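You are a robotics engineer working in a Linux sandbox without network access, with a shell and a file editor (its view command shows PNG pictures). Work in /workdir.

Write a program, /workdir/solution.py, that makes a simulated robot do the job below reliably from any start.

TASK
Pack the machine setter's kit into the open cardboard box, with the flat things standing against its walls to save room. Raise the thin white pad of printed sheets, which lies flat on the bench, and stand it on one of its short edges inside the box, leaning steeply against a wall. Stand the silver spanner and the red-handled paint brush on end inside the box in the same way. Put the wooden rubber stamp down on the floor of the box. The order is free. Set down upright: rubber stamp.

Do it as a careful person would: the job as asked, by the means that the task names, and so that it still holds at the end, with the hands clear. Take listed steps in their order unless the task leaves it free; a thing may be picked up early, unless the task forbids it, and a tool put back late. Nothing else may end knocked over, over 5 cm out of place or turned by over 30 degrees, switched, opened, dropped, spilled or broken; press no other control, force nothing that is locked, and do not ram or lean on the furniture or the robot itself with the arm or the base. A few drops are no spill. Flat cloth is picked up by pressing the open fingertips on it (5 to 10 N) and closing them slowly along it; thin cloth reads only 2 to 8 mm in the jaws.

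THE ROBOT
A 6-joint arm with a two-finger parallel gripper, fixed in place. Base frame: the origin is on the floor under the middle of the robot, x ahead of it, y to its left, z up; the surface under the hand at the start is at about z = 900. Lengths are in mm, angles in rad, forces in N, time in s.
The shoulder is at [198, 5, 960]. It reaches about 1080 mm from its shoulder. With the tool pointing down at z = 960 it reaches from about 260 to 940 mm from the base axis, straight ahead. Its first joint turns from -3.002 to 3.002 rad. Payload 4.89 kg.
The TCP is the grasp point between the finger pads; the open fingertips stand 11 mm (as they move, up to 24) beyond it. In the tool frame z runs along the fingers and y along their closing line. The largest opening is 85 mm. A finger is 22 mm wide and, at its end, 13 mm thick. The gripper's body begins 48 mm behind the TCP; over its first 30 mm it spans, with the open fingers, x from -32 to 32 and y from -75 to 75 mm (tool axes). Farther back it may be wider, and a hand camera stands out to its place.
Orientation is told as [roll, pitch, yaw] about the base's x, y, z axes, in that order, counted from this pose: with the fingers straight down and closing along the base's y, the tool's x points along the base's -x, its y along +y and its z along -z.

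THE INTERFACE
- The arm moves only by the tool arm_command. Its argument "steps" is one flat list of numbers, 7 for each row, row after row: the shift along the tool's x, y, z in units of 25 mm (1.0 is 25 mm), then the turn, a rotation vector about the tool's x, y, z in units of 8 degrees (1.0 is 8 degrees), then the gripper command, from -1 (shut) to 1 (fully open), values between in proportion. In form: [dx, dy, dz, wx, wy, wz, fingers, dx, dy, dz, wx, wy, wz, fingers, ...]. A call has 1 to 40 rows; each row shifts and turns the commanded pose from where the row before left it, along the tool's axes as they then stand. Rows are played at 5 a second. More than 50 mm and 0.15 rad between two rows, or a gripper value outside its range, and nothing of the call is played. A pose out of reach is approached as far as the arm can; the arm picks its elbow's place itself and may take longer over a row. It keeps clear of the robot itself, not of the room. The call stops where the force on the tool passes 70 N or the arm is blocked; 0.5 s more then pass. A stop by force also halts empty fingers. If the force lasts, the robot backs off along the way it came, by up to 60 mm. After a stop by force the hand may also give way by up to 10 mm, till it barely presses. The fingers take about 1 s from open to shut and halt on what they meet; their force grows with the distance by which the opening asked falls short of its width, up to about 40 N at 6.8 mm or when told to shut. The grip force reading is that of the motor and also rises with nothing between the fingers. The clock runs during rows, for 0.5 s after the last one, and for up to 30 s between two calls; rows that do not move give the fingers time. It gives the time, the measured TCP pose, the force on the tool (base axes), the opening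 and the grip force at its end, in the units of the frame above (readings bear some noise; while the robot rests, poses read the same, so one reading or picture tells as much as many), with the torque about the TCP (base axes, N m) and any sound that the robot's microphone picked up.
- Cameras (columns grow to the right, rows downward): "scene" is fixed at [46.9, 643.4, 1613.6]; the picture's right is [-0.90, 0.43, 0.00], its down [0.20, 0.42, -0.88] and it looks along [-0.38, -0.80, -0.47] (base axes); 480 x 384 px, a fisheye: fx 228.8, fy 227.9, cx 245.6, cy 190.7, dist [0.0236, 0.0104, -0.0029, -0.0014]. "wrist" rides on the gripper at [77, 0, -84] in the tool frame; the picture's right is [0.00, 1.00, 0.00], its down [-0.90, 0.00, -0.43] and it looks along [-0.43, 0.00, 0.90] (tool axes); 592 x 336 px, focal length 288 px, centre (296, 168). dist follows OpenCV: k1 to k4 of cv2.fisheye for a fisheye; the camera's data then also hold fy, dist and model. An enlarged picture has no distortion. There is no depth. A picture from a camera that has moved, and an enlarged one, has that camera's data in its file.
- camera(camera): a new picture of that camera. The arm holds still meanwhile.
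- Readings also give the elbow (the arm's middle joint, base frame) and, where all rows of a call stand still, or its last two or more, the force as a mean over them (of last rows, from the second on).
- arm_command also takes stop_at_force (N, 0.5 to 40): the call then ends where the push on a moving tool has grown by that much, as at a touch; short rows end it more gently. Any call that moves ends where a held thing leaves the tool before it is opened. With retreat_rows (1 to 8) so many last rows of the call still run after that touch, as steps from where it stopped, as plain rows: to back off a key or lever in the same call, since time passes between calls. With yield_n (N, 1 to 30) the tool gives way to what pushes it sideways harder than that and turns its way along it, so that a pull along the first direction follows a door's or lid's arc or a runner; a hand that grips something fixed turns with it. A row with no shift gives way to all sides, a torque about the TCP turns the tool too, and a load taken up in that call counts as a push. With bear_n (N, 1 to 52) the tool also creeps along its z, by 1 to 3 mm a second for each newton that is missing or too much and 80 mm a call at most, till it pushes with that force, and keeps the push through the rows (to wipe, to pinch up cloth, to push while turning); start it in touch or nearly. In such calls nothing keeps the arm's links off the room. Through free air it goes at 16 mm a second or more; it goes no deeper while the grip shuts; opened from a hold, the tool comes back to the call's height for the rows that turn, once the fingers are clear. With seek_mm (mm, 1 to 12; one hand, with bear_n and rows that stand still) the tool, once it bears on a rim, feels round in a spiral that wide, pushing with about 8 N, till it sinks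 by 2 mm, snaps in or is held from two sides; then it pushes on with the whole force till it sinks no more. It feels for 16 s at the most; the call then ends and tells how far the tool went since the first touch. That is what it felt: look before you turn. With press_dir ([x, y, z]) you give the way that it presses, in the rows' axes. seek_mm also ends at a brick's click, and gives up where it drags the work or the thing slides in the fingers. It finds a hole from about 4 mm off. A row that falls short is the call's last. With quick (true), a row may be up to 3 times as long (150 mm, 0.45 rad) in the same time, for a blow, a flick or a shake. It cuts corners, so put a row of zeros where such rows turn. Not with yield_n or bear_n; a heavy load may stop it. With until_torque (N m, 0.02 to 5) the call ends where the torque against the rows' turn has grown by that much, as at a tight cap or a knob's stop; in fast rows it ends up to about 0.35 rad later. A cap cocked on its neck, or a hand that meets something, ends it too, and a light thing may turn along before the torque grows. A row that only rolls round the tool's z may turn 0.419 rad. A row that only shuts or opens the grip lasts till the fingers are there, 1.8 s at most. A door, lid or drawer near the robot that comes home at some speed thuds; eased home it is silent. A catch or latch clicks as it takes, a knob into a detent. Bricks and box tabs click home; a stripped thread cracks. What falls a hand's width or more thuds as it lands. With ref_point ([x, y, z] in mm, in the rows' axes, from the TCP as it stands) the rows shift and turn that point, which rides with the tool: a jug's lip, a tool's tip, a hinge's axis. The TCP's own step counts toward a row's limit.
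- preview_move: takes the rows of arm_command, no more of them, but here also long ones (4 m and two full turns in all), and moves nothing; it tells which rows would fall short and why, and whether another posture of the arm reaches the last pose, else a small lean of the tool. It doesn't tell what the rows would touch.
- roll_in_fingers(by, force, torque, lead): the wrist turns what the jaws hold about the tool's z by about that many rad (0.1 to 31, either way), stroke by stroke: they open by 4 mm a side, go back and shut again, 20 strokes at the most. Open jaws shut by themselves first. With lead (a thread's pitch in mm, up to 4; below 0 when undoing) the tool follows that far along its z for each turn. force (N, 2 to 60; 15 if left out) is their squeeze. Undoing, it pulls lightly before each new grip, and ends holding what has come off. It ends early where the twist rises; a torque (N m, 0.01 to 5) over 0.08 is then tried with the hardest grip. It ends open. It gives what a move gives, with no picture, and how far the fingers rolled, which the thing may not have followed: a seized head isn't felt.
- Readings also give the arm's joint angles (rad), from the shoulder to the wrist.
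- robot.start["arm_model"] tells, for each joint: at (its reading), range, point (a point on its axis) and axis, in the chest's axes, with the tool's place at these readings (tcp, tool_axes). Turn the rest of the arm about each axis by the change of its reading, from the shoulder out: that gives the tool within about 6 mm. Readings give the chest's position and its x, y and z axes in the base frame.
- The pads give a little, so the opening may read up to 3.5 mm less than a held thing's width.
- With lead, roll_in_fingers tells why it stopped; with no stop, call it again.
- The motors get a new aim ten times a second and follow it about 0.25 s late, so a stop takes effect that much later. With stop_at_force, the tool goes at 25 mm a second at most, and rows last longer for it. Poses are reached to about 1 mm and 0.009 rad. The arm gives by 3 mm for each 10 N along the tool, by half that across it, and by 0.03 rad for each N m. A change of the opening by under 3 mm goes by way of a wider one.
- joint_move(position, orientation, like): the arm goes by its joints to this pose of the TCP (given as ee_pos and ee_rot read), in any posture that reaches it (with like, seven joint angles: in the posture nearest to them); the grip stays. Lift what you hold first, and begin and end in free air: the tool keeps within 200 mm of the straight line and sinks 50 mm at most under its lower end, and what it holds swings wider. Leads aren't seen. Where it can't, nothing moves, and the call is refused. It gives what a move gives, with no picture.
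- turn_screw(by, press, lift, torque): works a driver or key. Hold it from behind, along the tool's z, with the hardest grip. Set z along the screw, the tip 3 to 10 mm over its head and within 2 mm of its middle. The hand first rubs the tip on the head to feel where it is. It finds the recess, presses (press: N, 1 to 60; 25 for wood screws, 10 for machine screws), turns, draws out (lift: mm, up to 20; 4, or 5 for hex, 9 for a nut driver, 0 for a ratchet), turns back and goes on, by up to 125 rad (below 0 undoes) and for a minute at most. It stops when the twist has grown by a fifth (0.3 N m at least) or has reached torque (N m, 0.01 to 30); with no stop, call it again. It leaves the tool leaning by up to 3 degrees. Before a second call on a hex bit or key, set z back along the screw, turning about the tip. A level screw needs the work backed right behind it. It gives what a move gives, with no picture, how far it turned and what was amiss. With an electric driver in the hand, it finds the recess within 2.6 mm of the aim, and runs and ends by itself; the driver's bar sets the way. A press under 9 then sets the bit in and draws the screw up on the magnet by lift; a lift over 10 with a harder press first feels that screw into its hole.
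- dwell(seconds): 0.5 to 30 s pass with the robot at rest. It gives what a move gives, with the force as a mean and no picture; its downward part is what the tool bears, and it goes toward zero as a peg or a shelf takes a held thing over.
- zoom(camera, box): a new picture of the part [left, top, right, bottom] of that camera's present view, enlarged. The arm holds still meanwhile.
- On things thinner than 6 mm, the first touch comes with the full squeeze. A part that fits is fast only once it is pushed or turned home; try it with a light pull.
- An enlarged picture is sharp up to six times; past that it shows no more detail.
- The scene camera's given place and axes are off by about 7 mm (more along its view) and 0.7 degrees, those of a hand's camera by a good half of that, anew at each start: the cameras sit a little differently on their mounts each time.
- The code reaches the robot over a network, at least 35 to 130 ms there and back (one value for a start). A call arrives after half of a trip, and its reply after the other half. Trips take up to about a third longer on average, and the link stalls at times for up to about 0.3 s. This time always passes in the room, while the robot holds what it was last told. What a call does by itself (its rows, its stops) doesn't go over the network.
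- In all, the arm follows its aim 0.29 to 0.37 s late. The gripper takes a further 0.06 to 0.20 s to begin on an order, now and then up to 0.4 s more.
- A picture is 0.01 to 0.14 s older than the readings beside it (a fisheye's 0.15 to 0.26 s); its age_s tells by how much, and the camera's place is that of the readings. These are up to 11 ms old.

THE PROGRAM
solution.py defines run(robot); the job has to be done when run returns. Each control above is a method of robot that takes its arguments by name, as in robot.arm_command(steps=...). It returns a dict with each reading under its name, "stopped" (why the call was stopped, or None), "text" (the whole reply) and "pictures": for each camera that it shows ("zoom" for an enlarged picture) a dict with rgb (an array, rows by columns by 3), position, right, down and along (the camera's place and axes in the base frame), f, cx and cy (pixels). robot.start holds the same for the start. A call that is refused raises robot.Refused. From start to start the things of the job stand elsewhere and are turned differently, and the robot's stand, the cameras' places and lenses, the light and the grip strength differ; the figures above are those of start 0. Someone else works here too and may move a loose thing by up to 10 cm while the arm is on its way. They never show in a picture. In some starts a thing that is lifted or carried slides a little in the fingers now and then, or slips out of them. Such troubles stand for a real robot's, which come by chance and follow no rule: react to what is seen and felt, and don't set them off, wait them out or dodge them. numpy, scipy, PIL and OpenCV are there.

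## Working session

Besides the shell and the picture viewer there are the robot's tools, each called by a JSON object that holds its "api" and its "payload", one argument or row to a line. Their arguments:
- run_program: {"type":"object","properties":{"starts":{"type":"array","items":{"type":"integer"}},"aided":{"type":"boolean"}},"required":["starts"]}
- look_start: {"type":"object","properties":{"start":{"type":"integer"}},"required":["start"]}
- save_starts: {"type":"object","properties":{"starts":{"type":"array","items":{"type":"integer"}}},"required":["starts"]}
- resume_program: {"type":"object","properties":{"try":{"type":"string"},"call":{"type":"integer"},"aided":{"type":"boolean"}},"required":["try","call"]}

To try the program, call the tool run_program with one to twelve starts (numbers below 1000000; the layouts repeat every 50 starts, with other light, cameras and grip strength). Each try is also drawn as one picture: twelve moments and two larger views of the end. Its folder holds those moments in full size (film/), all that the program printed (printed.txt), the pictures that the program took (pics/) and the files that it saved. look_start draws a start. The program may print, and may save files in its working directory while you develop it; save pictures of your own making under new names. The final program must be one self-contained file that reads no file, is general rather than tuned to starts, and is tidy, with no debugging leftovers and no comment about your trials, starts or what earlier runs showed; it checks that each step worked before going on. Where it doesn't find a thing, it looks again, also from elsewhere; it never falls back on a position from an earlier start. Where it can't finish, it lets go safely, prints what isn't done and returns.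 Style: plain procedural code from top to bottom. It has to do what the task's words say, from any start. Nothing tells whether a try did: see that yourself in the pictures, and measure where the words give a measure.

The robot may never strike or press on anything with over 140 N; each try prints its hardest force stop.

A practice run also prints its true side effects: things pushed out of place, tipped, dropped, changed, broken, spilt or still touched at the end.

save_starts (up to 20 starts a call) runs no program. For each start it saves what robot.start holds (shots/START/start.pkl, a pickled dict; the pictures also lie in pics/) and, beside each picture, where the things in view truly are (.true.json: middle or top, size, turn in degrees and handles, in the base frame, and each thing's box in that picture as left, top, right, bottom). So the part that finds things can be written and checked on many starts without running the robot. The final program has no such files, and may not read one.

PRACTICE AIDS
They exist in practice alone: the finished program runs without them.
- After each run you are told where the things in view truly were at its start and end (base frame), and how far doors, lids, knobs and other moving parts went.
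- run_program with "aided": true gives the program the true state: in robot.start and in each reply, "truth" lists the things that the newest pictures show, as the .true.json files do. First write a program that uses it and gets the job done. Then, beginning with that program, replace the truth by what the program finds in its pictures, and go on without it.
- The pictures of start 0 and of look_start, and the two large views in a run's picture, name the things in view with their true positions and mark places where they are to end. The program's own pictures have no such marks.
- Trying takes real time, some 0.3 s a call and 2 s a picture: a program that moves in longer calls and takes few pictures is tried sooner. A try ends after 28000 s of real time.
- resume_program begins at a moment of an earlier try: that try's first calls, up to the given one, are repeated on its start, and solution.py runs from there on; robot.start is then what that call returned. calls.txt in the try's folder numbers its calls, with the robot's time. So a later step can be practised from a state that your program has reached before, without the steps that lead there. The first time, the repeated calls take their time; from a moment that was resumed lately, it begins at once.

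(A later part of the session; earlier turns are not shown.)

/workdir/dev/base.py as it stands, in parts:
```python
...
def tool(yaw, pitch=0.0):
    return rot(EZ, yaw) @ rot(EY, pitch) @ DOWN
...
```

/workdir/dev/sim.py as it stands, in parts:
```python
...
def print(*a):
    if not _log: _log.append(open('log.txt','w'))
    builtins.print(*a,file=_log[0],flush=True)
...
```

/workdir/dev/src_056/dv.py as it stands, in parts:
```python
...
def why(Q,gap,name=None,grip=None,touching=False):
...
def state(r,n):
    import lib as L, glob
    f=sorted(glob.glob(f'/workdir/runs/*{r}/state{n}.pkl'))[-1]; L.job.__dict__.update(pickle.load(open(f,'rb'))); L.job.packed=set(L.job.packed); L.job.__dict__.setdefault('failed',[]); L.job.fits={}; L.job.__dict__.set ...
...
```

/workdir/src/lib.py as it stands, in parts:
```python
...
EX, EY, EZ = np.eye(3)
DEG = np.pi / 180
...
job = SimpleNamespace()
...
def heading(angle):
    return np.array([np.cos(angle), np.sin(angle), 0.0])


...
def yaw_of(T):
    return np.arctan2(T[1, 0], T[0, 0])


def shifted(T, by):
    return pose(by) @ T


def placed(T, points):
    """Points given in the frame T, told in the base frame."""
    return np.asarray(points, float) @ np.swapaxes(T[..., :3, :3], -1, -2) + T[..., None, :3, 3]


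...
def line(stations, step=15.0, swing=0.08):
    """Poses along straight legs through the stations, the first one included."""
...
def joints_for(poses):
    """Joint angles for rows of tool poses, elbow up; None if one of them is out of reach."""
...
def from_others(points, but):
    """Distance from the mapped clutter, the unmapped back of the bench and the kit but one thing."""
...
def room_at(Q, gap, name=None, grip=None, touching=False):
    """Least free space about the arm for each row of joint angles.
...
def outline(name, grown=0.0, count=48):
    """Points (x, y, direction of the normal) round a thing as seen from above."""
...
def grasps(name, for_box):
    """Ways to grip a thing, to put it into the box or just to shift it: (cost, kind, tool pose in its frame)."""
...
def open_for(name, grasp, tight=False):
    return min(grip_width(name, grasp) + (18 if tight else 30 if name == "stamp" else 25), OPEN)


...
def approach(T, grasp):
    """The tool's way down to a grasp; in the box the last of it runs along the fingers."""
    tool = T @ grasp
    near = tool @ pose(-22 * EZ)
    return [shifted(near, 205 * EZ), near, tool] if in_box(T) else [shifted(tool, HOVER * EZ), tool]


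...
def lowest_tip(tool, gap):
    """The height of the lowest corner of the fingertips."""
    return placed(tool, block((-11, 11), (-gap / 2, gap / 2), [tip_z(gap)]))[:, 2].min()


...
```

```bash
cd /workdir/src; cat a_head.py
```

```text
"""Pack the machine setter's kit into the open cardboard box.

The hand camera surveys the bench, calibrates itself and maps what stands about. The stamp is set on
the floor of the box. Spanner and brush are gripped at a slant, turned on end and leant on a wall.
The pad is too wide for the jaws, so it is slid over the bench's edge, pinched there and leant too.

Lengths are in mm and angles in rad. A pose is a 4 x 4 matrix in the base frame. A thing's frame has
its origin in its middle and x along its length; z points up while it rests as it does on the bench.
"""
from itertools import combinations, islice, product
from types import SimpleNamespace

import cv2
import numpy as np
from scipy import ndimage
from scipy.optimize import least_squares, minimize
from scipy.spatial import cKDTree
from scipy.spatial.transform import Rotation

EX, EY, EZ = np.eye(3)
DEG = np.pi / 180

# The robot.
TOOL_DOWN = np.diag([-1.0, 1.0, -1.0])
ARM_BASE = np.array([60.0, 0.0, 960.0])
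UPPER_ARM, FOREARM, SIDE_STEP, WRIST_LINK, HAND_LENGTH = 425.0, 392.0, 134.0, 100.0, 242.0
JOINT_LOW = np.array([-2.6, -0.6, 0.3, -1.05, 0.35, -3.02])
JOINT_HIGH = np.array([2.6, 1.85, 2.76, 4.65, 2.79, 3.02])
CAMERA_MOUNT = np.array([[0, -0.9027, -0.4303, 77], [1, 0, 0, 0], [0, -0.4303, 0.9027, -85], [0, 0, 0, 1]])
MAST_HEAD = np.array([-63.0, -198.0, 1530.0])
SHUT, OPEN = 0.0, 85.0

# The bench, the box and the kit.
BENCH_Z, FLOOR_Z, RIM_Z = 900.0, 906.0, 1100.0
BOX_HALF = np.array([130.5, 100.5])
RIM_HALF = BOX_HALF + 7
BOX_SKIRT = 28.0
BOX_SHIFT = 38.0
BACK_DEPTH = 440.0
SIZE = {"stamp": (62, 32, 78), "spanner": (174, 30, 9), "brush": (220, 51, 17), "pad": (148, 105, 6)}
KNOB_Z, KNOB_RADIUS = 22.0, 16.0

# How things are held: the end that will stand on the floor, the place of the grip, and a cost.
HOLDS = {"spanner": ((1, -48, 0), (-1, 30, 10)), "brush": ((1, -72, 0), (-1, 35, 10))}
SLANT = {"spanner": 47, "brush": 42}
BALANCE = {"spanner": (0, -25, 25), "brush": (28, -38, -70)}
LIFT = {"stamp": 32.0, "spanner": 70.0, "brush": 70.0}
ORDER = ("stamp", "brush", "pad", "spanner")
MOST_MOVES = 24
HOVER = 70.0
LEAN, STEEP = 14 * DEG, 66 * DEG
PRESS_GAP, PINCH_GAP, PINCH = 72.0, 44.0, 28 * DEG
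PAD_GAP, PAD_FOOT, PAD_TILT = 15.0, 46.0, 15 * DEG

# Pictures are laid out on a plane in cells of this size, and each cell is rated for these traits.
CELL = 1.5
TRAITS = ("seen", "red", "warm", "pale", "busy", "dark", "vivid", "spine", "ink", "shade")

FACE_Z = {"spanner": 4, "brush": 13, "pad": 6}
SURE = {"box": 0.4, "stamp": 0.66, "spanner": 0.56, "brush": 0.55, "pad": 0.55, "held": 0.3, "packed": 0.3,
        "rim": 0.25}
SURE_IN_BOX = {"stamp": 0.6, "spanner": 0.5, "brush": 0.45, "pad": 0.58}

job = SimpleNamespace()


class Setback(Exception):
    """A step did not work; the thing in hand has to be looked for and tackled afresh."""


class Slip(Setback):
    """The fingers have lost what they held."""


# ---------------------------------------------------------------- geometry

def unit(v):
    return v / np.linalg.norm(v, axis=-1, keepdims=True)


def heading(angle):
    return np.array([np.cos(angle), np.sin(angle), 0.0])


def wrap(angle):
    return (angle + np.pi) % (2 * np.pi) - np.pi


def ramp(value, low, high):
    return np.clip((value - low) / (high - low), 0, 1)


def turn(axis, angle):
    """Rotation matrices about a unit axis, for one angle or many."""
    k = np.cross(np.eye(3), axis)
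    angle = np.asarray(angle, float)[..., None, None]
    return np.eye(3) + np.sin(angle) * k + (1 - np.cos(angle)) * (k @ k)


def pose(place, axes=np.eye(3)):
    place = np.asarray(place, float)
    T = np.zeros(np.broadcast_shapes(place.shape[:-1], axes.shape[:-2]) + (4, 4))
    T[..., :3, :3], T[..., :3, 3], T[..., 3, 3] = axes, place, 1
    return T


def flat_pose(x, y, z, yaw):
    return pose([x, y, z], turn(EZ, yaw))


def yaw_of(T):
    return np.arctan2(T[1, 0], T[0, 0])


def shifted(T, by):
    return pose(by) @ T


def placed(T, points):
    """Points given in the frame T, told in the base frame."""
    return np.asarray(points, float) @ np.swapaxes(T[..., :3, :3], -1, -2) + T[..., None, :3, 3]


def within(T, points):
    """Points given in the base frame, told in the frame T."""
    return (np.asarray(points, float) - T[:3, 3]) @ T[:3, :3]


def between(a, b):
    """The distance between the origins of two frames."""
    return np.linalg.norm(a[:3, 3] - b[:3, 3])


def apart(a, b):
    """How far two poses differ, with a turn counted at 100 mm from its axis."""
    return between(a, b) + 100 * Rotation.from_matrix(a[:3, :3].T @ b[:3, :3]).magnitude()


def tool_axes(z, y):
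    z = unit(z)
    y = unit(y - z * (y @ z))
    return np.column_stack([np.cross(y, z), y, z])


def tool_at(point, local, axes):
    """The pose with these axes that puts its point `local` on `point`."""
    return pose(point - axes @ np.asarray(local, float), axes)


def line(stations, step=15.0, swing=0.08):
    """Poses along straight legs through the stations, the first one included."""
    poses = [stations[0][None]]
    for a, b in zip(stations, stations[1:]):
        shift = b[:3, 3] - a[:3, 3]
        spin = Rotation.from_matrix(a[:3, :3].T @ b[:3, :3]).as_rotvec()
        count = int(max(np.linalg.norm(shift) / step, np.linalg.norm(spin) / swing)) + 1
        t = np.linspace(0, 1, count + 1)[1:, None]
        poses.append(pose(a[:3, 3] + t * shift, a[:3, :3] @ Rotation.from_rotvec(t * spin).as_matrix()))
    return np.concatenate(poses)


# ---------------------------------------------------------------- the arm and its room

def arm_frames(Q):
    """For rows of joint angles: the tool's poses, and the arm's corner points from shoulder to wrist."""
    base = turn(EZ, Q[:, 0])
    upper = base @ turn(EY, Q[:, 1])
    fore = base @ turn(EY, Q[:, 1] + Q[:, 2])
    wrist = base @ turn(EY, Q[:, 1] + Q[:, 2] - Q[:, 3])
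    side = base[..., 1]
    shoulder = ARM_BASE + SIDE_STEP * side
    elbow = ARM_BASE + UPPER_ARM * upper[..., 2]
    cuff = elbow + FOREARM * fore[..., 2]
    centre = cuff + SIDE_STEP * side + WRIST_LINK * wrist[..., 0]
    axes = wrist @ turn(EX, np.pi / 2 - Q[:, 4]) @ TOOL_DOWN @ turn(EZ, Q[:, 5])
    corners = [shoulder, elbow + SIDE_STEP * side, elbow, cuff, cuff + SIDE_STEP * side, centre]
    return pose(centre + HAND_LENGTH * axes[..., 2], axes), np.stack(corners, 1)


def joints_for(poses):
    """Joint angles for rows of tool poses, elbow up; None if one of them is out of reach."""
    centre = poses[:, :3, 3] - HAND_LENGTH * poses[:, :3, 2] - ARM_BASE
    radius = np.hypot(centre[:, 0], centre[:, 1])
    if radius.min() < SIDE_STEP + 90:
        return None
    q1 = np.arctan2(centre[:, 1], centre[:, 0]) - np.arcsin(SIDE_STEP / radius)
    axes = turn(EZ, -q1) @ poses[:, :3, :3]
    q5 = np.arccos(np.clip(axes[:, 1, 2], -1, 1))
    pitch = np.arctan2(-axes[:, 0, 2], -axes[:, 2, 2])
    out = np.sqrt(radius ** 2 - SIDE_STEP ** 2) - WRIST_LINK * np.cos(pitch)
    up = centre[:, 2] + WRIST_LINK * np.sin(pitch)
    bend = (out ** 2 + up ** 2 - UPPER_ARM ** 2 - FOREARM ** 2) / (2 * UPPER_ARM * FOREARM)
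    if np.abs(bend).max() > 1:
        return None
    q3 = np.arccos(bend)
    q2 = np.arctan2(out, up) - np.arctan2(FOREARM * np.sin(q3), UPPER_ARM + FOREARM * bend)
    roll = TOOL_DOWN @ turn(EX, q5 - np.pi / 2) @ turn(EY, -pitch) @ axes
    q6 = np.unwrap(np.arctan2(roll[:, 1, 0], roll[:, 0, 0]))
    Q = np.column_stack([q1, q2, q3, q2 + q3 - pitch, q5, q6])
    return Q if np.all((Q > JOINT_LOW) & (Q < JOINT_HIGH)) else None


def tip_z(gap):
    """How far the fingertips stand beyond the TCP at this opening."""
    return np.sqrt(57.5 ** 2 - (gap / 2 - 5.5) ** 2) - 33.3


def finger_balls(gap):
    return np.array([(x, side * (gap / 2 + 6.5), tip_z(gap) - back, 7)
                     for x, side, back in product((-4.5, 4.5), (-1, 1), (7, 19, 32))])


def hand_balls(gap):
    """Balls (x, y, z, radius) in the tool frame that fill the hand behind its fingers."""
    balls = [(0, 0, -110, 42), (0, 0, -140, 42), (0, 0, -180, 44), (0, 0, -220, 48), (0, 0, -255, 50),
             (82, 0, -97, 22), (55, 0, -115, 12)]
    for side in (-1, 1):
        balls += [(0, side * 63, z, 13) for z in (-44, -58, -72, -86)]
        balls += [(0, side * (gap / 2 + 20), tip_z(gap) - 50, 12), (0, side * 20, -80, 32),
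                  (0, side * (gap / 2 + 5), tip_z(gap) - 54, 19)]
    return np.array(balls, float)


def half_width(name, x):
    """Half the width of a flat thing at x along its length."""
    if name == "pad":
        return SIZE["pad"][1] / 2 + 0 * x
    if name == "spanner":
        return np.interp(x, [-87, -84, -80, -76.5, -72, -66, 40, 59, 65, 73, 80, 87],
                         [0, 7, 10, 10.5, 9.5, 6.3, 6.3, 8, 12.5, 14.5, 13, 7])
    return np.interp(x, [-110, -105, -96, -82, -62, -38, -27, -8, 14, 52, 110],
                     [0, 8, 12.5, 14.8, 12.8, 9.5, 11, 19, 24.5, 24.5, 25.5])


def thing_balls(name):
    """Balls (x, y, z, radius) in a thing's own frame that fill it."""
    length, _, height = SIZE[name]
    if name == "stamp":
        base = [(x, y, -29, 10) for x in (-22, -7, 7, 22) for y in (-6.5, 6.5)]
        return np.array(base + [(0, 0, -8, 10), (0, 0, 6, 11), (0, 0, KNOB_Z, KNOB_RADIUS)], float)
    radius = height / 2
    balls = []
    for x in np.linspace(radius - length / 2, length / 2 - radius, 13):
        half = max(half_width(name, x) - radius, 0)
        balls += [(x, y, 0, radius) for y in np.linspace(-half, half, int(half / 8) + 2)]
    return np.array(balls)


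def moved_balls(T, balls):
    return np.column_stack([placed(T, balls[:, :3]), balls[:, 3]])


def outside(*overshoots):
    """Signed distance from a block, given how far a point lies beyond each of its faces."""
    overshoots = np.array(np.broadcast_arrays(*overshoots))
    return np.linalg.norm(np.maximum(overshoots, 0), axis=0) + np.minimum(overshoots.max(0), 0)


def from_bench(points):
    """Distance from the bench and from the handles on its front."""
    depth, z = within(job.bench, points)[..., 0], points[..., 2]
    return np.minimum(outside(-depth, z - BENCH_Z), outside(-depth - 30, z - BENCH_Z + 45))


def from_mast(points):
    """Distance from the mast behind the arm and from the housing on top of it."""
    offset = points - MAST_HEAD
    return np.minimum(np.linalg.norm(offset[..., :2], axis=-1) - 20, np.linalg.norm(offset, axis=-1) - 118)


def from_box(points):
    """Distance from the box's walls with their turned-down flaps."""
    beyond = np.abs(within(job.box, points)[..., :2]) - BOX_HALF
    skirt = np.interp(points[..., 2:], [RIM_Z - 100, RIM_Z], [BOX_SKIRT, 8])
    return outside(-np.max(beyond, -1), outside(*np.moveaxis(beyond - skirt, -1, 0)), points[..., 2] - RIM_Z)


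def from_others(points, but):
    """Distance from the mapped clutter, the unmapped back of the bench and the kit but one thing."""
    depth, along = np.moveaxis(within(job.bench, points)[..., :2], -1, 0)
    distance = BACK_DEPTH - depth
    for name, T in job.things.items():
        there = within(job.bench, T[:3, 3])
        nook = np.minimum(there[0] + 130 - depth, 220 - np.abs(along - there[1]))
        distance = np.maximum(distance, np.minimum(nook, 1250 - points[..., 2]))
    distance = np.minimum(distance, job.clutter.query(points, distance_upper_bound=110)[0])
    for name, T in job.things.items():
        if name != but:
            balls = moved_balls(T, thing_balls(name))
            gaps, nearest = cKDTree(balls[:, :3]).query(points)
            distance = np.minimum(distance, gaps - balls[nearest, 3])
    return distance


def link_balls(corners):
    """The middles and radii of balls that fill the arm's links, for rows of its corner points."""
    shoulder, outer, elbow, cuff, wrist, centre = np.moveaxis(corners, 1, 0)
    side = (outer - elbow) / SIDE_STEP
    under = np.cross(side, unit(outer - shoulder))
    ridges = [out * side + down * under for out, down in ((56, 42), (14, 49), (-30, 47))]
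    links = [(shoulder, outer, 10, 54, 54), (outer, elbow, 4, 60, 60), (elbow, cuff, 10, 58, 48),
             (cuff, wrist, 4, 61, 44), (wrist + 0.24 * (wrist - centre), centre, 4, 46, 45)]
    links += [((2 * shoulder + outer) / 3 + ridge, outer + ridge, 10, 32, 32) for ridge in ridges]
    return (np.concatenate([np.linspace(a, b, count, axis=1) for a, b, count, *_ in links], 1),
            np.concatenate([np.linspace(first, last, count) for *_, count, first, last in links]))


def room_at(Q, gap, name=None, grip=None, touching=False):
    """Least free space about the arm for each row of joint angles.

    name is the thing being worked on and grip its pose in the tool, if it moves with the hand.
    With touching, the fingers and that thing are meant to come close to the bench and the box.
    """
    poses, corners = arm_frames(Q)
    links, link_radii = link_balls(corners)
    tips = finger_balls(gap)
    if grip is not None:
        tips = np.vstack([tips, moved_balls(grip, thing_balls(name))])
    balls = np.vstack([tips, hand_balls(gap)])
    points = np.concatenate([placed(poses, balls[:, :3]), links], 1)
    fixed = np.minimum(from_bench(points), from_box(points))
    if touching:
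        fixed[:, :len(tips)] = np.inf
    room = np.min([fixed, from_mast(points), from_others(points, name)], 0) - np.concatenate([balls[:, 3], link_radii])
    front = np.nonzero(balls[:, 2] > -150)[0]
    from_links = np.linalg.norm(points[:, front, None] - links[:, None, :24], axis=-1).min(-1)
    return np.minimum(room.min(1), (from_links - balls[front, 3] - 55).min(1))


def room_along(stations, gap, name=None, grip=None, touching=False):
    """Least free space on straight legs through the stations; minus infinity if out of reach."""
    Q = joints_for(line(stations))
    return -np.inf if Q is None else room_at(Q, gap, name, grip, touching).min()


def best_plan(plans, least=3.0, enough=22.0):
    """Of (cost, legs, plan) the plan with the best balance of cost and room, or None.

    legs holds the arguments of room_along for each stretch that has to be free.
    """
    best, best_worth = None, -np.inf
    for cost, legs, plan in sorted(plans, key=lambda entry: entry[0]):
        if enough - cost <= best_worth:
            break
        room = enough
        for leg in legs:
            room = min(room, room_along(*leg))
            if room < least or room - cost <= best_worth:
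                break
        else:
            best, best_worth = plan, room - cost
    return best


# ---------------------------------------------------------------- moving

def note(reply):
    axes = Rotation.from_euler("xyz", reply["ee_rot"]).as_matrix() @ TOOL_DOWN
    job.tool = pose(reply["ee_pos"], axes)
    job.joints = np.delete(np.array(reply["joint angles"], float), 2)
    job.width = reply["grip_width"]
    job.reply = reply


def play(poses, gaps=None, **options):
    """Send one row for each pose; returns why the arm stopped early, or None."""
    gaps = [job.gap] * len(poses) if gaps is None else gaps
    for first in range(0, len(poses), 40):
        steps = []
        for T, job.gap in zip(poses[first:first + 40], gaps[first:first + 40]):
            change = np.linalg.inv(job.aim) @ T
            spin = Rotation.from_matrix(change[:3, :3]).as_rotvec()
            steps += [*(change[:3, 3] / 25), *(spin / (8 * DEG)), np.clip(2 * job.gap / OPEN - 1, -1, 1)]
            job.aim = T
        try:
            reply = job.robot.arm_command(steps=[float(value) for value in steps], **options)
        except job.robot.Refused as refusal:
            job.aim = job.tool
            raise Setback(f"a move was refused: {refusal}") from None
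        note(reply)
        stopped = reply["stopped"] or ("out of reach" if "out of reach" in reply["text"] else None)
        if stopped or "bear_n" in options or between(job.aim, job.tool) > 12:
            job.aim = job.tool
        if stopped:
            return stopped
    return None


def check_hold():
    """If the fingers have lost what they held, note over which place that was."""
    if job.held and job.width < 0.4 * job.held_width:
        name, job.held = job.held, None
        job.things[name] = flat_pose(*(job.tool @ job.grip)[:2, 3], BENCH_Z + SIZE[name][2] / 2, 0)
        job.lost.add(name)
        raise Slip(f"the {name} slipped out of the fingers")


def check_move(stopped):
    """Give up a step in which the arm ran into something; that may have been the box, in a new place."""
    check_hold()
    if stopped:
        job.lost.add("box")
        raise Setback(f"the arm was stopped: {stopped}")


def go(*stations, step=25.0):
    """Move straight through the stations, by `step` mm a row."""
    check_move(play(line([job.aim, *stations], step, min(0.12, step / 200))[1:]))


def set_gap(gap, pace=17.0):
    """Open or shut the fingers by `pace` mm a row."""
    gaps = np.linspace(job.width, gap, int(abs(gap - job.width) / pace) + 2)[1:].tolist() + [gap] * 3
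    play([job.aim] * len(gaps), gaps)


def creep(*stations, force=4.0, step=5.0):
    """Move slowly through the stations till something is touched; tells whether that happened."""
    stopped = play(line([job.aim, *stations], step)[1:], stop_at_force=force)
    check_hold()
    return stopped is not None


def feel_down(limit, force=2.5):
    """Sink very slowly by up to `limit` mm; tells whether something was touched."""
    return creep(shifted(job.aim, -limit * EZ), force=force, step=1.0)


def rows_between(tools):
    """How many rows it takes to get from each of these tool poses to the next."""
    change = np.diff(tools, axis=-3)
    shift, spin = np.linalg.norm(change[..., :3, 3], axis=-1), np.linalg.norm(change[..., :3, :3], axis=(-2, -1))
    return np.maximum(shift / 32, spin / 0.17)


def joint_path(corners):
    """Joint angles along straight legs in joint space, close enough together to be rows."""
    path = [corners[0][None]]
    for a, b in zip(corners, corners[1:]):
        path.append(np.linspace(a, b, int(8 * rows_between(arm_frames(np.linspace(a, b, 9))[0]).max()) + 2)[1:])
    return np.concatenate(path)


def load():
    """The hand's opening, and what it holds and how."""
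    return job.width, job.held, job.grip if job.held else None


def clear_path(path, distance):
    """Whether the arm keeps its distance from everything along a path; it may be closer at the ends."""
    way = np.cumsum(np.linalg.norm(np.diff(path, axis=0, prepend=path[:1]), axis=1))
    first, last = room_at(path[[0, -1]], *load()) - 2
    margin = np.minimum(np.minimum(first + 40 * way, last + 40 * (way[-1] - way)), distance)
    return all(np.all(room_at(path[::every], *load()) >= margin[::every]) for every in (5, 1))


def low_routes(start, end):
    """Routes that carry a thing low along the bench, turn it there and raise it last."""
    ends = arm_frames(np.array([start, end]))[0]
    middles = (ends @ job.grip)[:, :3, 3]
    first, last = within(job.bench, middles)[:, 1]
    for share, depth, higher, halfway in product((0, 0.25, 0.45, 0.6, 0.75), (130, 190, 250), (0, 50), (0.2, 0.5)):
        place = placed(job.bench, [[depth, first + share * (last - first), 0]])[0]
        heights = np.interp([0, halfway, 1], [0, 1], middles[:, 2]) + [higher, 0, 0]
        corners = []
        for k, height in zip((0, 1, 1), heights):
            swing = np.diff([np.arctan2(*(point - ARM_BASE)[1::-1]) for point in (middles[k], place)])[0]
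            corners.append(joints_for(flat_pose(*place[:2], height, swing) @ shifted(ends[k], -middles[k])[None]))
        if all(corner is not None for corner in corners):
            yield [start, *np.concatenate(corners), end]


def beyond_box(points):
    """How far points lie outside the box's walls, as seen from above."""
    return (np.abs(within(job.box, points)[..., :2]) - BOX_HALF).max(-1)


def harm_of_fall(points):
    """How bad it would be to lose a thing at these points: high up, near an edge of the bench, or over clutter."""
    depth, along, height = np.moveaxis(within(job.bench, points), -1, 0)
    from_edge = np.min([depth, along - job.bench_ends[0], job.bench_ends[1] - along], 0)
    off_edge = 12 * np.exp(np.minimum(-3 * from_edge / np.maximum(height, 30), 0.7))
    far_back = np.interp(depth + height / 6, [260, 380], [0, 3])
    from_tall = job.clutter.query(points * [1, 1, 0] + (BENCH_Z + 80) * EZ, distance_upper_bound=120)[0]
    beside = np.interp(beyond_box(points), [-40, 0], [0, 1])
    return 2 * (height / 300) ** 2 + beside * (off_edge + far_back + np.interp(from_tall, [30, 120], [3, 0]))


def route_costs(routes):
    """How long routes take; a stretch counts more where it passes low by the box, or where a fall would do harm."""
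    Q = np.linspace(routes[:, :-1], routes[:, 1:], 6, axis=2)
    tools = arm_frames(Q.reshape(-1, 6))[0].reshape(*Q.shape[:3], 4, 4)
    points = (tools @ job.grip if job.held else tools)[..., :3, 3]
    points = (points[:, :, 1:] + points[:, :, :-1]) / 2
    by_box = np.interp(beyond_box(points), [40, 150], [1.5, 0]) * ramp(points[..., 2], RIM_Z + 60, RIM_Z)
    weights = 0.3 + by_box + (harm_of_fall(points) if job.held else 0)
    return (weights.sum(2) * rows_between(tools).max(2)).sum(1)


def first_clear(routes, distance):
    """The cheapest of these routes on which the arm keeps its distance, or None."""
    routes = routes[np.argsort(route_costs(routes))]
    return next((route for route in routes if clear_path(joint_path(route), distance)), None)


def improved(route, distance):
    """A cheaper route than this one, found by shifting its corners at random."""
    for spread in np.geomspace(0.3, 0.05, 24):
        routes = np.repeat(route[None], 60, 0)
        moved = (job.dice.uniform(size=(60, 3, 6)) < 0.6) & (job.dice.uniform(size=(60, 3, 1)) < 0.5)
        routes[:, 1:-1] = np.clip(route[1:-1] + job.dice.normal(0, spread, moved.shape) * moved, JOINT_LOW, JOINT_HIGH)
        cheaper = routes[route_costs(routes) < route_costs(route[None])]
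        better = first_clear(np.concatenate([cheaper, [route]]), distance)
        route = route if better is None else better
    return route


def route_to(goal):
    """A free path in joint space to a tool pose, direct or by way of other postures; None if there is none."""
    start, end = job.joints, joints_for(goal[None])[0]
    pairs = [np.linspace(start, end, 4)[1:3]]
    for tuck, rise_by, first, last in product((0.4, 0.7, 1.0), (-0.5, -0.25, 0, 0.25), (0, 0.15), (0.85, 1)):
        pairs.append(start + np.outer((first, last), end - start) + [0, -tuck, tuck - rise_by, -rise_by, 0, 0])
    for spread in np.linspace(0.05, 0.7, 500):
        shares = np.sort(job.dice.uniform(0, 1, (2, 1)), 0) + job.dice.normal(0, spread / 2, (2, 6))
        bulge = job.dice.normal(0, spread, (job.dice.integers(1, 3), 6)) * [0.3, 0.6, 0.6, 0.8, 0.5, 0.3]
        pairs.append(start + np.clip(shares, 0, 1) * (end - start) + bulge)
    routes = [[start, *np.linspace(*pair, 3), end] for pair in np.clip(pairs, JOINT_LOW, JOINT_HIGH)]
    routes += low_routes(start, end) if job.held else []
    for distance in (22, 12, 4):
        route = first_clear(np.array(routes), distance)
        if route is not None:
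            return joint_path(improved(route, distance) if job.held else route)
    return None


def path_poses(path, goal):
    return np.concatenate([line([job.aim, *arm_frames(path[1:])[0]], 45, 0.14)[1:], [goal]])


def step_clear():
    """Creep up or toward the front of the bench, wherever there is more room; tells whether that worked."""
    goals = [shifted(job.aim, up * EZ - out * job.bench[:3, 0]) for out, up in ((0, 60), (80, 0), (80, -40))]
    goal = max(goals, key=lambda T: room_along([job.aim, T], *load()) + room_along([T], *load()) / 4)
    return joints_for(goal[None]) is not None and not creep(goal, force=8)


def travel(goal):
    """Go to a tool pose through free air, stepping clear first if there is no way from here."""
    if joints_for(goal[None]) is None:
        raise Setback("a place is out of the arm's reach")
    if between(job.aim, job.tool) > 2:
        job.aim = job.tool
    for _ in range(5):
        path = route_to(goal)
        if path is None and not step_clear():
            break
        if path is not None and (stopped := play(path_poses(path, goal))) != "out of reach":
            return check_move(stopped)
        check_hold()
    raise Setback("there is no free way for the arm")
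```

```bash
cd /workdir/src; cat d_3act.py
```

```text
# ---------------------------------------------------------------- handling

def touch_down(goal, level):
    """Bring the fingertips down on a surface; tells how far over the expected level they came to rest."""
    if not creep(shifted(goal, 4 * EZ)):
        feel_down(9)
    log("touch", lowest_tip(job.tool, job.width) - level)
    return lowest_tip(job.tool, job.width) - level


def rise(by):
    """Go straight up by as much of this as the arm can."""
    tops = [shifted(job.aim, height * EZ) for height in np.linspace(by, by / 4, 4)]
    for top in [top for top in tops if joints_for(top[None]) is not None][:1] * 2:
        if play(line([job.aim, top], 15)[1:]) is None:
            break
    check_hold()


def hover(name, way_for, gap):
    """Bring the tool to the start of a way that depends on a thing's pose; tells whether that is still there."""
    job.gap = gap
    travel(way_for(job.things[name])[0])
    if in_box(job.things[name]):
        return True
    if not look_again(name):
        return False
    over = way_for(job.things[name])[0]
    (go if apart(over, job.aim) < 40 else travel)(over)
    return True


def under_fingers(name):
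    """Whether a thing lies where the fingertips expect it; a place that was in doubt before has been seen to."""
    last = job.things[name]
    T = spot(name, [snap()], last, (60, 60), 0.08, 0.7)
    if bad_luck(job.tool) or T is not None and between(T, last) < 16 and abs(T[:3, 0] @ last[:3, 0]) > 0.98:
        return True
    job.failed.append(job.tool)
    return False


def slide(name, plan):
    """Slide a flat thing along the bench under the fingertips."""
    if not hover(name, lambda T: approach(T, plan.press), plan.gap):
        return
    start = job.things[name]
    high = touch_down(start @ plan.press, lowest_tip(start @ plan.press, plan.gap))
    if (-7 if name == "spanner" else -3) < high < 14 and under_fingers(name):
        play([job.aim] * 4, bear_n=12, press_dir=list(-job.aim[2, :3]))
        poses = line([start] + plan.way[1:], 10, 0.05)[1:] @ plan.press
        for part in np.array_split(poses, len(poses) // 40 + 1):
            part[:, 2, 3] = job.aim[2, 3]
            if play(part, bear_n=12, press_dir=list(-job.aim[2, :3])):
                break
        job.things[name] = job.tool @ np.linalg.inv(plan.press)
    rise(12)
    rise(120)
    look_again(name)


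def draw(name, way):
    """Draw a thing along the floor of the box under the fingertips, with a light touch."""
    job.gap = SHUT
    travel(shifted(way[0], 225 * EZ))
    job.failed.append(way[0])
    if -9 < touch_down(way[0], lowest_tip(way[0], SHUT)) < 20:
        end = shifted(way[1], job.aim[:3, 3] - way[0][:3, 3])
        play(line([job.aim, job.aim, end], 3)[1:], bear_n=3, press_dir=list(-job.aim[2, :3]))
    rise(225)
    search(name)


def push(name, way):
    """Give a thing a sideways push with the shut fingers."""
    job.gap = SHUT
    travel(shifted(way[0], 225 * EZ))
    if not creep(way[0], force=3):
        creep(way[1], force=4, step=3)
        go(way[0], step=10)
    else:
        job.failed.append(way[0])
    rise(225)
    search(name)


def shift_box(way):
    """Slide the box under the fingertips, which press on its floor."""
    job.gap, job.box_shifted = 40, True
    travel(way[0])
    if abs(touch_down(way[1], FLOOR_Z)) < 5:
        play([job.aim] * 4, bear_n=12)
        play(line([job.aim, shifted(job.aim, way[2][:3, 3] - way[1][:3, 3])], 4)[1:], bear_n=12)
    rise(225)
    find_box()


def hold(name, grip):
    job.held, job.held_width, job.grip, job.first_grip = name, job.width, grip, grip
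    job.packed.discard(name)
    log("held", name)


def take(name, grasp):
    """Grip the stamp, the spanner or the brush and lift it; tells whether it is in the hand."""
    gap, width = open_for(name, grasp, in_box(job.things[name])), grip_width(name, grasp)
    if not hover(name, lambda T: approach(T, grasp), gap):
        return False
    T = job.things[name]
    way, ground = approach(T, grasp), ground_under(T)
    if len(way) > 2 and creep(way[1]):
        there = False
    elif name == "stamp" or lowest_tip(way[-1], gap) > ground + 4:
        there = not creep(way[-1]) or apart(job.tool, way[-1]) < 6
    else:
        high = touch_down(way[-1], ground)
        there, T = high < 8, shifted(T, high * (high > 3) * EZ)
        past_edge, stretch = -high * (high < -3), (tip_z(gap) - tip_z(width)) * job.aim[2, 2]
        go(shifted(job.aim, (0.7 + past_edge + stretch) * EZ))
    if there:
        set_gap(SHUT, 8)
        log("shut", job.width, width)
    if not there or abs(job.width - width) > 6:
        log("miss", there, job.tool[2, 3] - way[-1][2, 3], job.reply["ft_force"])
        job.failed.append(way[-1])
        set_gap(gap)
        go(*[tool for tool in way[::-1] if tool[2, 3] > job.aim[2, 3] + 3] or way[:1], step=12)
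        look_again(name)
        return False
    hold(name, np.linalg.inv(job.tool) @ T)
    go(way[1] if len(way) > 2 else shifted(job.aim, 15 * EZ), step=5)
    go(way[0] if len(way) > 2 else shifted(way[-1], LIFT[name] * EZ), step=12)
    return True


def pinch(plan):
    """Pinch the pad's overhanging end and lift it; tells whether it is in the hand."""
    if not hover("pad", lambda _: plan.way, PINCH_GAP):
        return False
    blocked = creep(plan.way[1], plan.way[2], force=6)
    if not blocked:
        go(*plan.way[3:], step=6)
        set_gap(SHUT, 4)
        log("shut", job.width, 6)
    if blocked or abs(job.width - SIZE["pad"][2]) > 3:
        job.failed.append(plan.way[2])
        set_gap(PINCH_GAP, 6)
        go(*plan.way[:2][::-1] if blocked else plan.way[::-1], step=10)
        search("pad")
        return False
    hold("pad", plan.grip)
    job.pinch = plan
    go(*plan.lift[1:], step=10)
    return True


def set_down(name):
    """Put the held thing back on the bench; if it has pivoted in the fingers, the bench turns it back."""
    if name == "pad":
        travel(job.pinch.lift[-1])
        go(*job.pinch.lift[::-1], step=10)
        let_go(job.things[name], PINCH_GAP)
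        go(*job.pinch.way[::-1], step=8)
        return
    plan = plan_set_down(name, job.first_grip) or plan_set_down(name, job.first_grip, False)
    if plan is None:
        raise Setback(f"the bench has no room for the {name}")
    travel(shifted(plan.low, 1.5 * LIFT[name] * EZ))
    if not creep(shifted(plan.low, 8 * EZ), force=3 if name == "stamp" else 8):
        feel_down(25, 2.0 if name == "stamp" else 4.0)
    if name != "stamp":
        go(shifted(job.aim, 0.7 * EZ))
    let_go(plan.rest, plan.gap, 6)
    rise(HOVER)


def let_go(rest, gap, pace=3.0):
    job.things[job.held], job.held = rest, None
    set_gap(gap, pace)


def check_grip(view, doubt=1):
    """See how the spanner or the brush now sits in the fingers; tells whether it has moved there."""
    likeness, grip = grip_seen(view, doubt)
    log("grip", likeness, job.dbg, apart(grip, job.grip), view)
    moved = likeness > SURE["held"] and apart(grip, job.grip) > 7 * doubt
    if moved:
        job.grip = grip
    return moved


def line_up(name):
    """Carry the held thing to the mouth of the box; returns the plan and pictures that show the rim."""
    for first in (True, False):
        plan = plan_place(name, job.grip, 10) or plan_place(name, job.grip, 3)
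        if plan is None:
            raise Setback(f"the box has no room for the {name}")
        travel(plan.way[0])
        views = [snap()]
        log("over", views[0])
        if name not in SLANT:
            return plan, views
        if not (first and check_grip(views[0])):
            creep(shifted(plan.way[0], -100 * EZ), force=3)
            return plan, views + [snap()]


def lower(name, plan, view):
    """Lower the held thing to the floor of the box; tells whether it stands there as planned."""
    low = plan.way[-1]
    if name in SLANT and check_grip(view, 2):
        return False
    touched = creep(*plan.way[1:-1], shifted(low, 8 * EZ), force=3) or feel_down(22, 2.0)
    high = job.tool[2, 3] - low[2, 3]
    log("floor", touched, high)
    if not touched or high > 30:
        return False
    if name in SLANT:
        job.grip = job.grip @ pose(-high * (job.tool @ job.grip)[2, 0] * EX)
        check_grip(snap(), 2)
        length = (job.tool @ job.grip)[:3, 0]
        return abs(np.sign(length[2]) * length @ plan.out - np.sin(LEAN)) < 0.13
    return True


def put_in(name):
    """Carry the held thing into the box and leave it there."""
    if name in SLANT:
        check_grip(snap())
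    for _ in range(4):
        plan, views = line_up(name)
        in_place = box_in_place(views)
        if in_place and lower(name, plan, views[-1]):
            break
        go(*[T for T in plan.way[::-1] if T[2, 3] > job.aim[2, 3]], step=12)
        if not in_place:
            find_box()
    else:
        raise Setback(f"the {name} did not come to stand on the floor of the box")
    job.packed.add(name)
    if name == "stamp":
        let_go(plan.rest, 55)
        go(plan.way[0])
    elif name == "pad":
        foot = job.tool[:3, 3] + job.tool[:3, 2] * (FLOOR_Z + 1 - job.tool[2, 3]) / job.tool[2, 2]
        foot[2] = FLOOR_Z
        let_go(plan.rest, PAD_GAP)
        poses = tip_over(foot, plan.out, plan.side)
        go(*poses[1:-1], step=5)
        go(poses[-1])
    else:
        let_go(plan.rest, plan.gap)
        go(shifted(job.aim, plan.away[1][:3, 3] - plan.away[0][:3, 3]), step=10)
        go(plan.away[2])
    check_box()


def make_room(name):
    """Take another thing out of the box again, or slide the box, if that lets the hand get at this one."""
    boxed = in_box(job.things[name])
    if (boxed or not box_has_room(name)) and (unpack := plan_unpack(name)) is not None:
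        log("move", unpack[0], "unpack")
        if take(*unpack):
            set_down(unpack[0])
    elif name != "pad" and not boxed and not job.box_shifted and (way := plan_box_shift(name)) is not None:
        log("move", "box", "shift")
        shift_box(way)
    else:
        if not boxed:
            map_bench(fresh_views())
        job.lost.add(name)
        raise Setback(f"the hand has no room to take the {name}")


def advance(name):
    """Make one move toward getting a thing into the box."""
    kind, plan = next_move(name) or (None, None)
    log("move", name, kind)
    if kind == "slide":
        slide(name, plan)
    elif kind == "draw":
        draw(name, plan)
    elif kind == "push":
        push(name, plan)
    elif kind == "shift":
        if take(name, plan):
            set_down(name)
    elif kind == "take":
        if take(name, plan):
            put_in(name)
    elif kind == "pinch":
        if pinch(plan):
            put_in(name)
    elif stands_well(name, job.things[name]):
        job.packed.add(name)
    else:
        make_room(name)


def free_hand():
    """After a setback: raise the hand and set down what it still holds, if need be right below."""
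    for _ in range(3):
        try:
            rise(60 if job.held else 100)
            return set_down(job.held) if job.held else None
        except Setback:
            log("setback", "free", traceback.format_exc()[-80:].strip())
            continue
    if job.held:
        name, middle = job.held, (job.tool @ job.grip)[:3, 3]
        if play(line([job.aim, shifted(job.aim, (BENCH_Z - middle[2]) * EZ)], 5)[1:], stop_at_force=3):
            let_go(job.tool @ job.grip, job.width + 14)
            job.lost.add(name)
            rise(150)


def pack_all():
    """Work on the things in their order; first on those that lie in the box, last on those that gave trouble."""
    moves, setbacks, troubles = dict.fromkeys(ORDER, 0), dict.fromkeys(ORDER, 0), {}
    while not job.held:
        todo = [name for name in ORDER if name not in job.packed and moves[name] < MOST_MOVES and setbacks[name] < 4]
        strays = [name for name in todo if name in boxed_things()]
        if strays:
            name = min(strays, key=lambda name: (setbacks[name], moves[name] // 4, -job.things[name][2, 3]))
        elif todo:
            name = min(todo, key=setbacks.get)
        else:
            break
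        moves[name] += 1
        try:
            if "box" in job.lost:
                find_box()
            elif name in job.lost:
                search(name)
            else:
                advance(name)
        except Setback as setback:
            log("setback", name, str(setback))
            troubles[name] = setback
            setbacks[name] += not isinstance(setback, Slip)
            free_hand()
    return troubles


def run(robot):
    vars(job).update(robot=robot, camera_fix=np.eye(4), calibrated=False, cast=0, gap=OPEN, held=None, things={},
                     packed=set(), lost=set(), failed=[], fits={}, pad_place=None, box_shifted=False,
                     dice=np.random.default_rng(1))
    note(robot.start)
    job.aim = job.tool
    try:
        survey()
        job.lost = set(SIZE) - set(job.things)
        find_box()
        troubles = pack_all()
    except (Setback, robot.Refused) as setback:
        troubles = dict.fromkeys(ORDER, setback)
    for name in ORDER:
        if name not in job.packed:
            print(f"Not done: the {name} is not packed ({troubles.get(name, 'no move got it there')}).")
    log("END", job.packed)
```

```bash
cd /workdir/src; cat > t67.py <<'E'
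from dv import *
from lib import *
state('058_start367',32)
T=job.things['stamp']
res=[]
for cost,kind,grasp in list(grasps('stamp',False)):
    gap=open_for('stamp',grasp); tool=T@grasp
    if lowest_tip(tool,gap)<901: continue
    Q=joints_for(line(approach(T,grasp)))
    if Q is None: continue
    w=why(Q,gap,'stamp',None,True)
    res.append((float(w.split()[-1]),kind,round(np.degrees(np.arctan2(tool[1,2],tool[0,2]))),w))
res.sort(key=lambda r:-r[0])
for r in res[:25]: print(r)
print({k:v[:3,3].round() for k,v in job.things.items()})
E
python t67.py; cp /workdir/runs/058_start367/film.png /workdir/tmp.png
```

```text
(-35.0, (52, 1), -70, 'box -35 row 5/6 link35 at [ -9. -26. 170.] total -35')
(-36.0, (42, 1), -70, 'box -36 row 5/6 link35 at [ -8. -20. 170.] total -36')
(-36.0, (42, 0), -55, 'box -36 row 5/6 link35 at [ -9. -36. 163.] total -36')
(-36.0, (52, 0), -55, 'box -36 row 2/6 link36 at [ -1. -61. 191.] total -36')
(-37.0, (32, 1), -85, 'box -37 row 0/6 link35 at [ -2.  -5. 164.] total -37')
(-37.0, (32, 0), -55, 'box -37 row 1/6 link35 at [ -3. -30. 150.] total -37')
(-37.0, (42, 1), -115, 'box -37 row 5/6 link46 at [ -6. -28. 172.] total -37')
(-37.0, (62, 0), -55, 'box -37 row 2/6 link36 at [ -1. -71. 183.] total -37')
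(-38.0, (32, 1), -70, 'box -38 row 0/6 link35 at [ -4. -17. 161.] total -38')
(-38.0, (42, 1), -85, 'box -38 row 2/6 link35 at [ -6.  -4. 172.] total -38')
(-38.0, (42, 1), -85, 'box -38 row 5/6 link35 at [ -6.  -5. 172.] total -38')
(-38.0, (52, 0), -40, 'box -38 row 0/6 link36 at [ -2. -76. 179.] total -38')
(-38.0, (52, 1), -85, 'box -38 row 5/6 link35 at [ -6.  -7. 171.] total -38')
(-38.0, (52, 0), -55, 'box -38 row 5/6 link35 at [ -9. -43. 155.] total -38')
(-39.0, (32, 1), -115, 'box -39 row 0/6 link46 at [ -5. -38. 160.] total -39')
(-39.0, (32, 1), -85, 'box -39 row 0/6 link35 at [ -5.  -3. 171.] total -39')
(-39.0, (32, 1), -70, 'box -39 row 2/6 link35 at [ -5. -16. 166.] total -39')
(-39.0, (32, 0), -55, 'box -39 row 1/6 link35 at [ -5. -29. 156.] total -39')
(-39.0, (42, 0), -40, 'box -39 row 5/6 link35 at [ -8. -50. 148.] total -39')
(-39.0, (42, 1), -115, 'box -39 row 4/6 link46 at [ -5. -32. 166.] total -39')
(-39.0, (52, 0), -40, 'box -39 row 5/6 link35 at [ -9. -57. 143.] total -39')
(-39.0, (52, 1), -115, 'box -39 row 3/6 link46 at [ -4. -27. 168.] total -39')
(-39.0, (52, 1), -115, 'box -39 row 5/6 link46 at [ -5. -24. 170.] total -39')
(-39.0, (52, 1), -70, 'box -39 row 5/6 link35 at [ -6. -27. 161.] total -39')
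(-39.0, (62, 0), -40, 'box -39 row 5/6 link35 at [-10. -66. 135.] total -39')
{'brush': array([ 773., -102.,  908.]), 'pad': array([522., -26., 903.]), 'spanner': array([881., 236., 904.]), 'stamp': array([ 122., -958.,  939.])}
```

View /workdir/tmp.png

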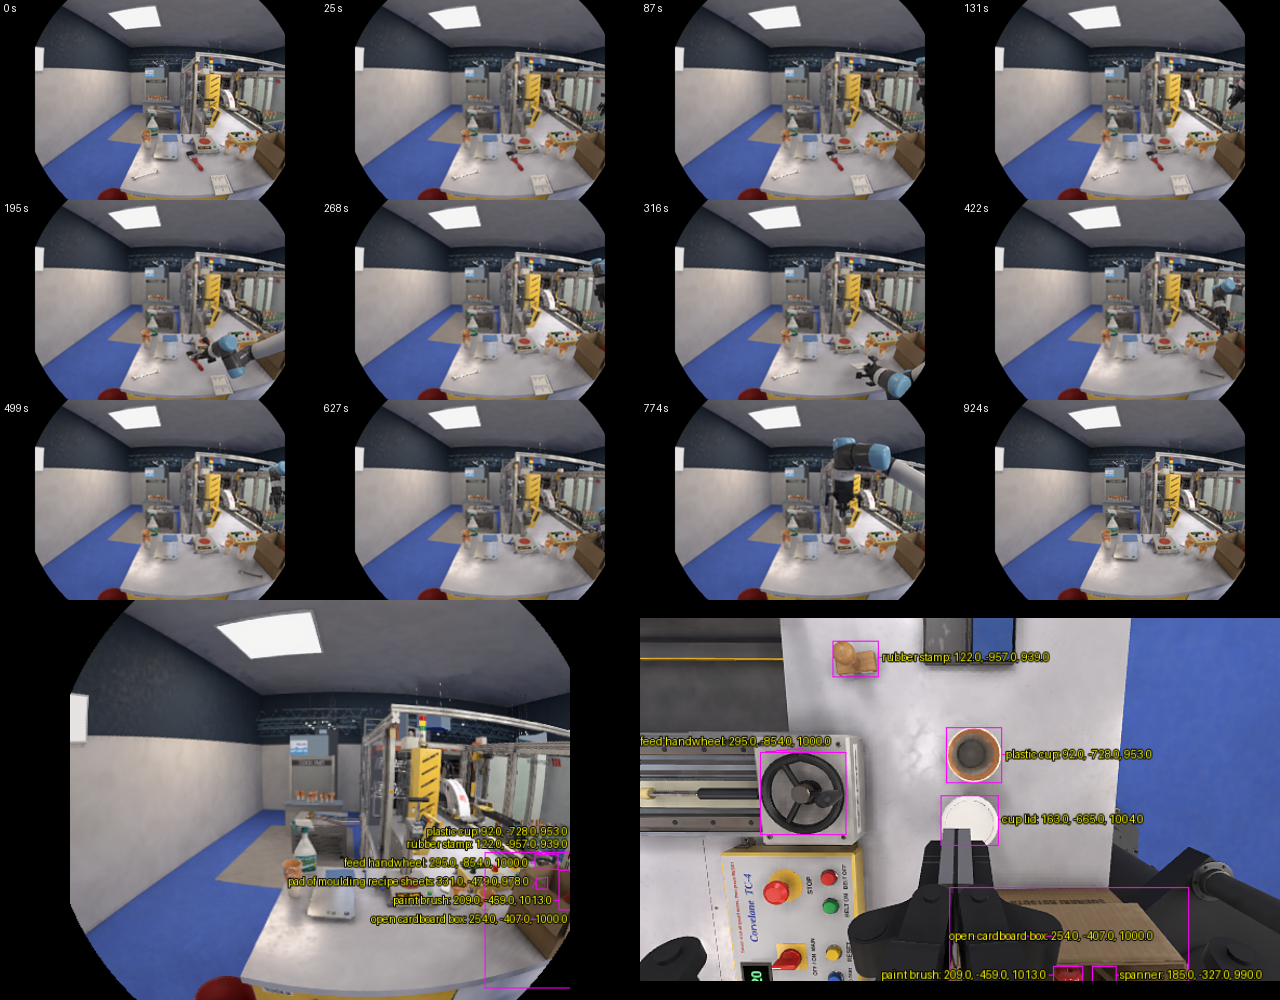

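```bash
cd /workdir/runs; ls -d *start17 *start117 *start167 *start217 *start267 *start317 *start367; for d in *start217 *start267; do echo == $d; grep -E "move (box|stamp)|END|TRUE|spot stamp" $d/log.txt | head -12; done
```

```text
008_start17
013_start17
022_start117
036_start17
039_start167
042_start217
047_start267
058_start367
== 042_start217
  51.6 spot stamp 0.80 [121.5 -958.7 939.0 y-42.0] err [-0.7  1.6] -4.0 tilt 0 pic14
  85.3 move stamp None call32
  85.3 move box shift call32
 125.9 move stamp shift call43
 150.2 spot stamp 0.88 [120.6 -957.5 939.0 y141.6] err [0.8 1.2] -0.4 tilt 0 pic18
 196.7 move stamp take call57
 199.3 spot stamp 0.91 [47.8 -560.6 939.0 y13.0] err [ 0.6 -0.8] -2.0 tilt 0 pic19
 538.8 END {'brush', 'spanner', 'stamp', 'pad'}
 538.8 TRUE {'pad': (107, [906.0, 1049.0]), 'brush': (72, [904.0, 1119.0]), 'spanner': (76, [905.0, 1076.0]), 'stamp': (0, [906.0, 984.0])}
== 047_start267
  48.9 spot stamp 0.80 [121.2 -960.5 939.0 y-42.0] err [-1.6  3.3] -3.0 tilt 0 pic14
  78.5 move stamp shift call34
  94.3 spot stamp 0.89 [120.9 -958.4 939.0 y139.5] err [-0.   1.8] -1.5 tilt 0 pic17
 128.6 move stamp take call47
 131.4 spot stamp 0.89 [-100.3 -707.8 939.0 y44.6] err [0.8 1.8] -2.4 tilt 0 pic18
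 575.4 END {'brush', 'stamp', 'pad', 'spanner'}
 575.4 TRUE {'pad': (106, [906.0, 1050.0]), 'spanner': (80, [901.0, 1073.0]), 'brush': (75, [904.0, 1121.0]), 'stamp': (0, [906.0, 984.0])}ls: cannot access '*start317': No such file or directory
```

```bash
cd /workdir/src; cat > t68.py <<'E'
from dv import *
from lib import *
state('058_start367',32)
name='stamp'
box, things = job.box, job.things
walls = placed(box, np.vstack([outline("box", 3) * [1, 1, 0] + height * EZ for height in (10, 50, 100)]))
for far in (38,44):
  for angle in np.arange(-180,180,22.5):
    by=far*heading(yaw_of(job.bench)+angle*DEG)
    job.box=shifted(box,by)
    T=job.things['stamp']; res=[]
    for cost,kind,grasp in list(grasps('stamp',False)):
        gap=open_for('stamp',grasp); tool=T@grasp
        if lowest_tip(tool,gap)<901: continue
        Q=joints_for(line(approach(T,grasp)))
        if Q is None: continue
        res.append((room_at(Q,gap,'stamp',None,True).min(),kind))
    print(far,angle,'others',from_others(walls+by,None).min().round(),'best',max(res))
job.box=box
print(from_others(walls,None).min())
E
python t68.py
```

```text
38 -180.0 others 87.0 best (np.float64(-37.76096464286738), (52, 1))
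38 -157.5 others 87.0 best (np.float64(-36.39890109891401), (42, 1))
38 -135.0 others 73.0 best (np.float64(-34.89477843166665), (52, 1))
38 -112.5 others 62.0 best (np.float64(-32.591448323137456), (52, 1))
38 -90.0 others 59.0 best (np.float64(-26.583685092033875), (42, 1))
38 -67.5 others 61.0 best (np.float64(-21.065996632884662), (42, 1))
38 -45.0 others 69.0 best (np.float64(-22.69767579028734), (42, 1))
38 -22.5 others 58.0 best (np.float64(-16.450566690272424), (52, 0))
38 0.0 others 46.0 best (np.float64(-13.33838585374156), (52, 0))
38 22.5 others 40.0 best (np.float64(-15.430997546409898), (52, 0))
38 45.0 others 45.0 best (np.float64(-21.393742102933658), (42, 1))
38 67.5 others 37.0 best (np.float64(-28.39266905978323), (52, 1))
38 90.0 others 37.0 best (np.float64(-33.62369886314369), (52, 1))
38 112.5 others 45.0 best (np.float64(-36.45344286258144), (42, 1))
38 135.0 others 59.0 best (np.float64(-36.22291381688153), (42, 1))
38 157.5 others 73.0 best (np.float64(-37.38365380677186), (32, 1))
44 -180.0 others 90.0 best (np.float64(-38.112974220281124), (42, 0))
44 -157.5 others 85.0 best (np.float64(-36.44162209592443), (42, 1))
44 -135.0 others 70.0 best (np.float64(-34.77605129153358), (52, 1))
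44 -112.5 others 57.0 best (np.float64(-33.452150990322004), (42, 1))
44 -90.0 others 53.0 best (np.float64(-26.583685092033875), (42, 1))
44 -67.5 others 55.0 best (np.float64(-21.065996632884662), (42, 1))
44 -45.0 others 64.0 best (np.float64(-21.023740053091657), (52, 0))
44 -22.5 others 56.0 best (np.float64(-12.523888098377444), (52, 0))
44 0.0 others 42.0 best (np.float64(-10.497933913266426), (52, 0))
44 22.5 others 34.0 best (np.float64(-11.97613014673325), (52, 0))
44 45.0 others 40.0 best (np.float64(-18.842361168051454), (52, 0))
44 67.5 others 32.0 best (np.float64(-25.90365416751797), (52, 1))
44 90.0 others 32.0 best (np.float64(-33.834035381591264), (52, 1))
44 112.5 others 42.0 best (np.float64(-37.418129530661794), (32, 1))
44 135.0 others 58.0 best (np.float64(-38.72562096040414), (42, 1))
44 157.5 others 75.0 best (np.float64(-37.29132942509458), (42, 0))
73.98103145862616
```

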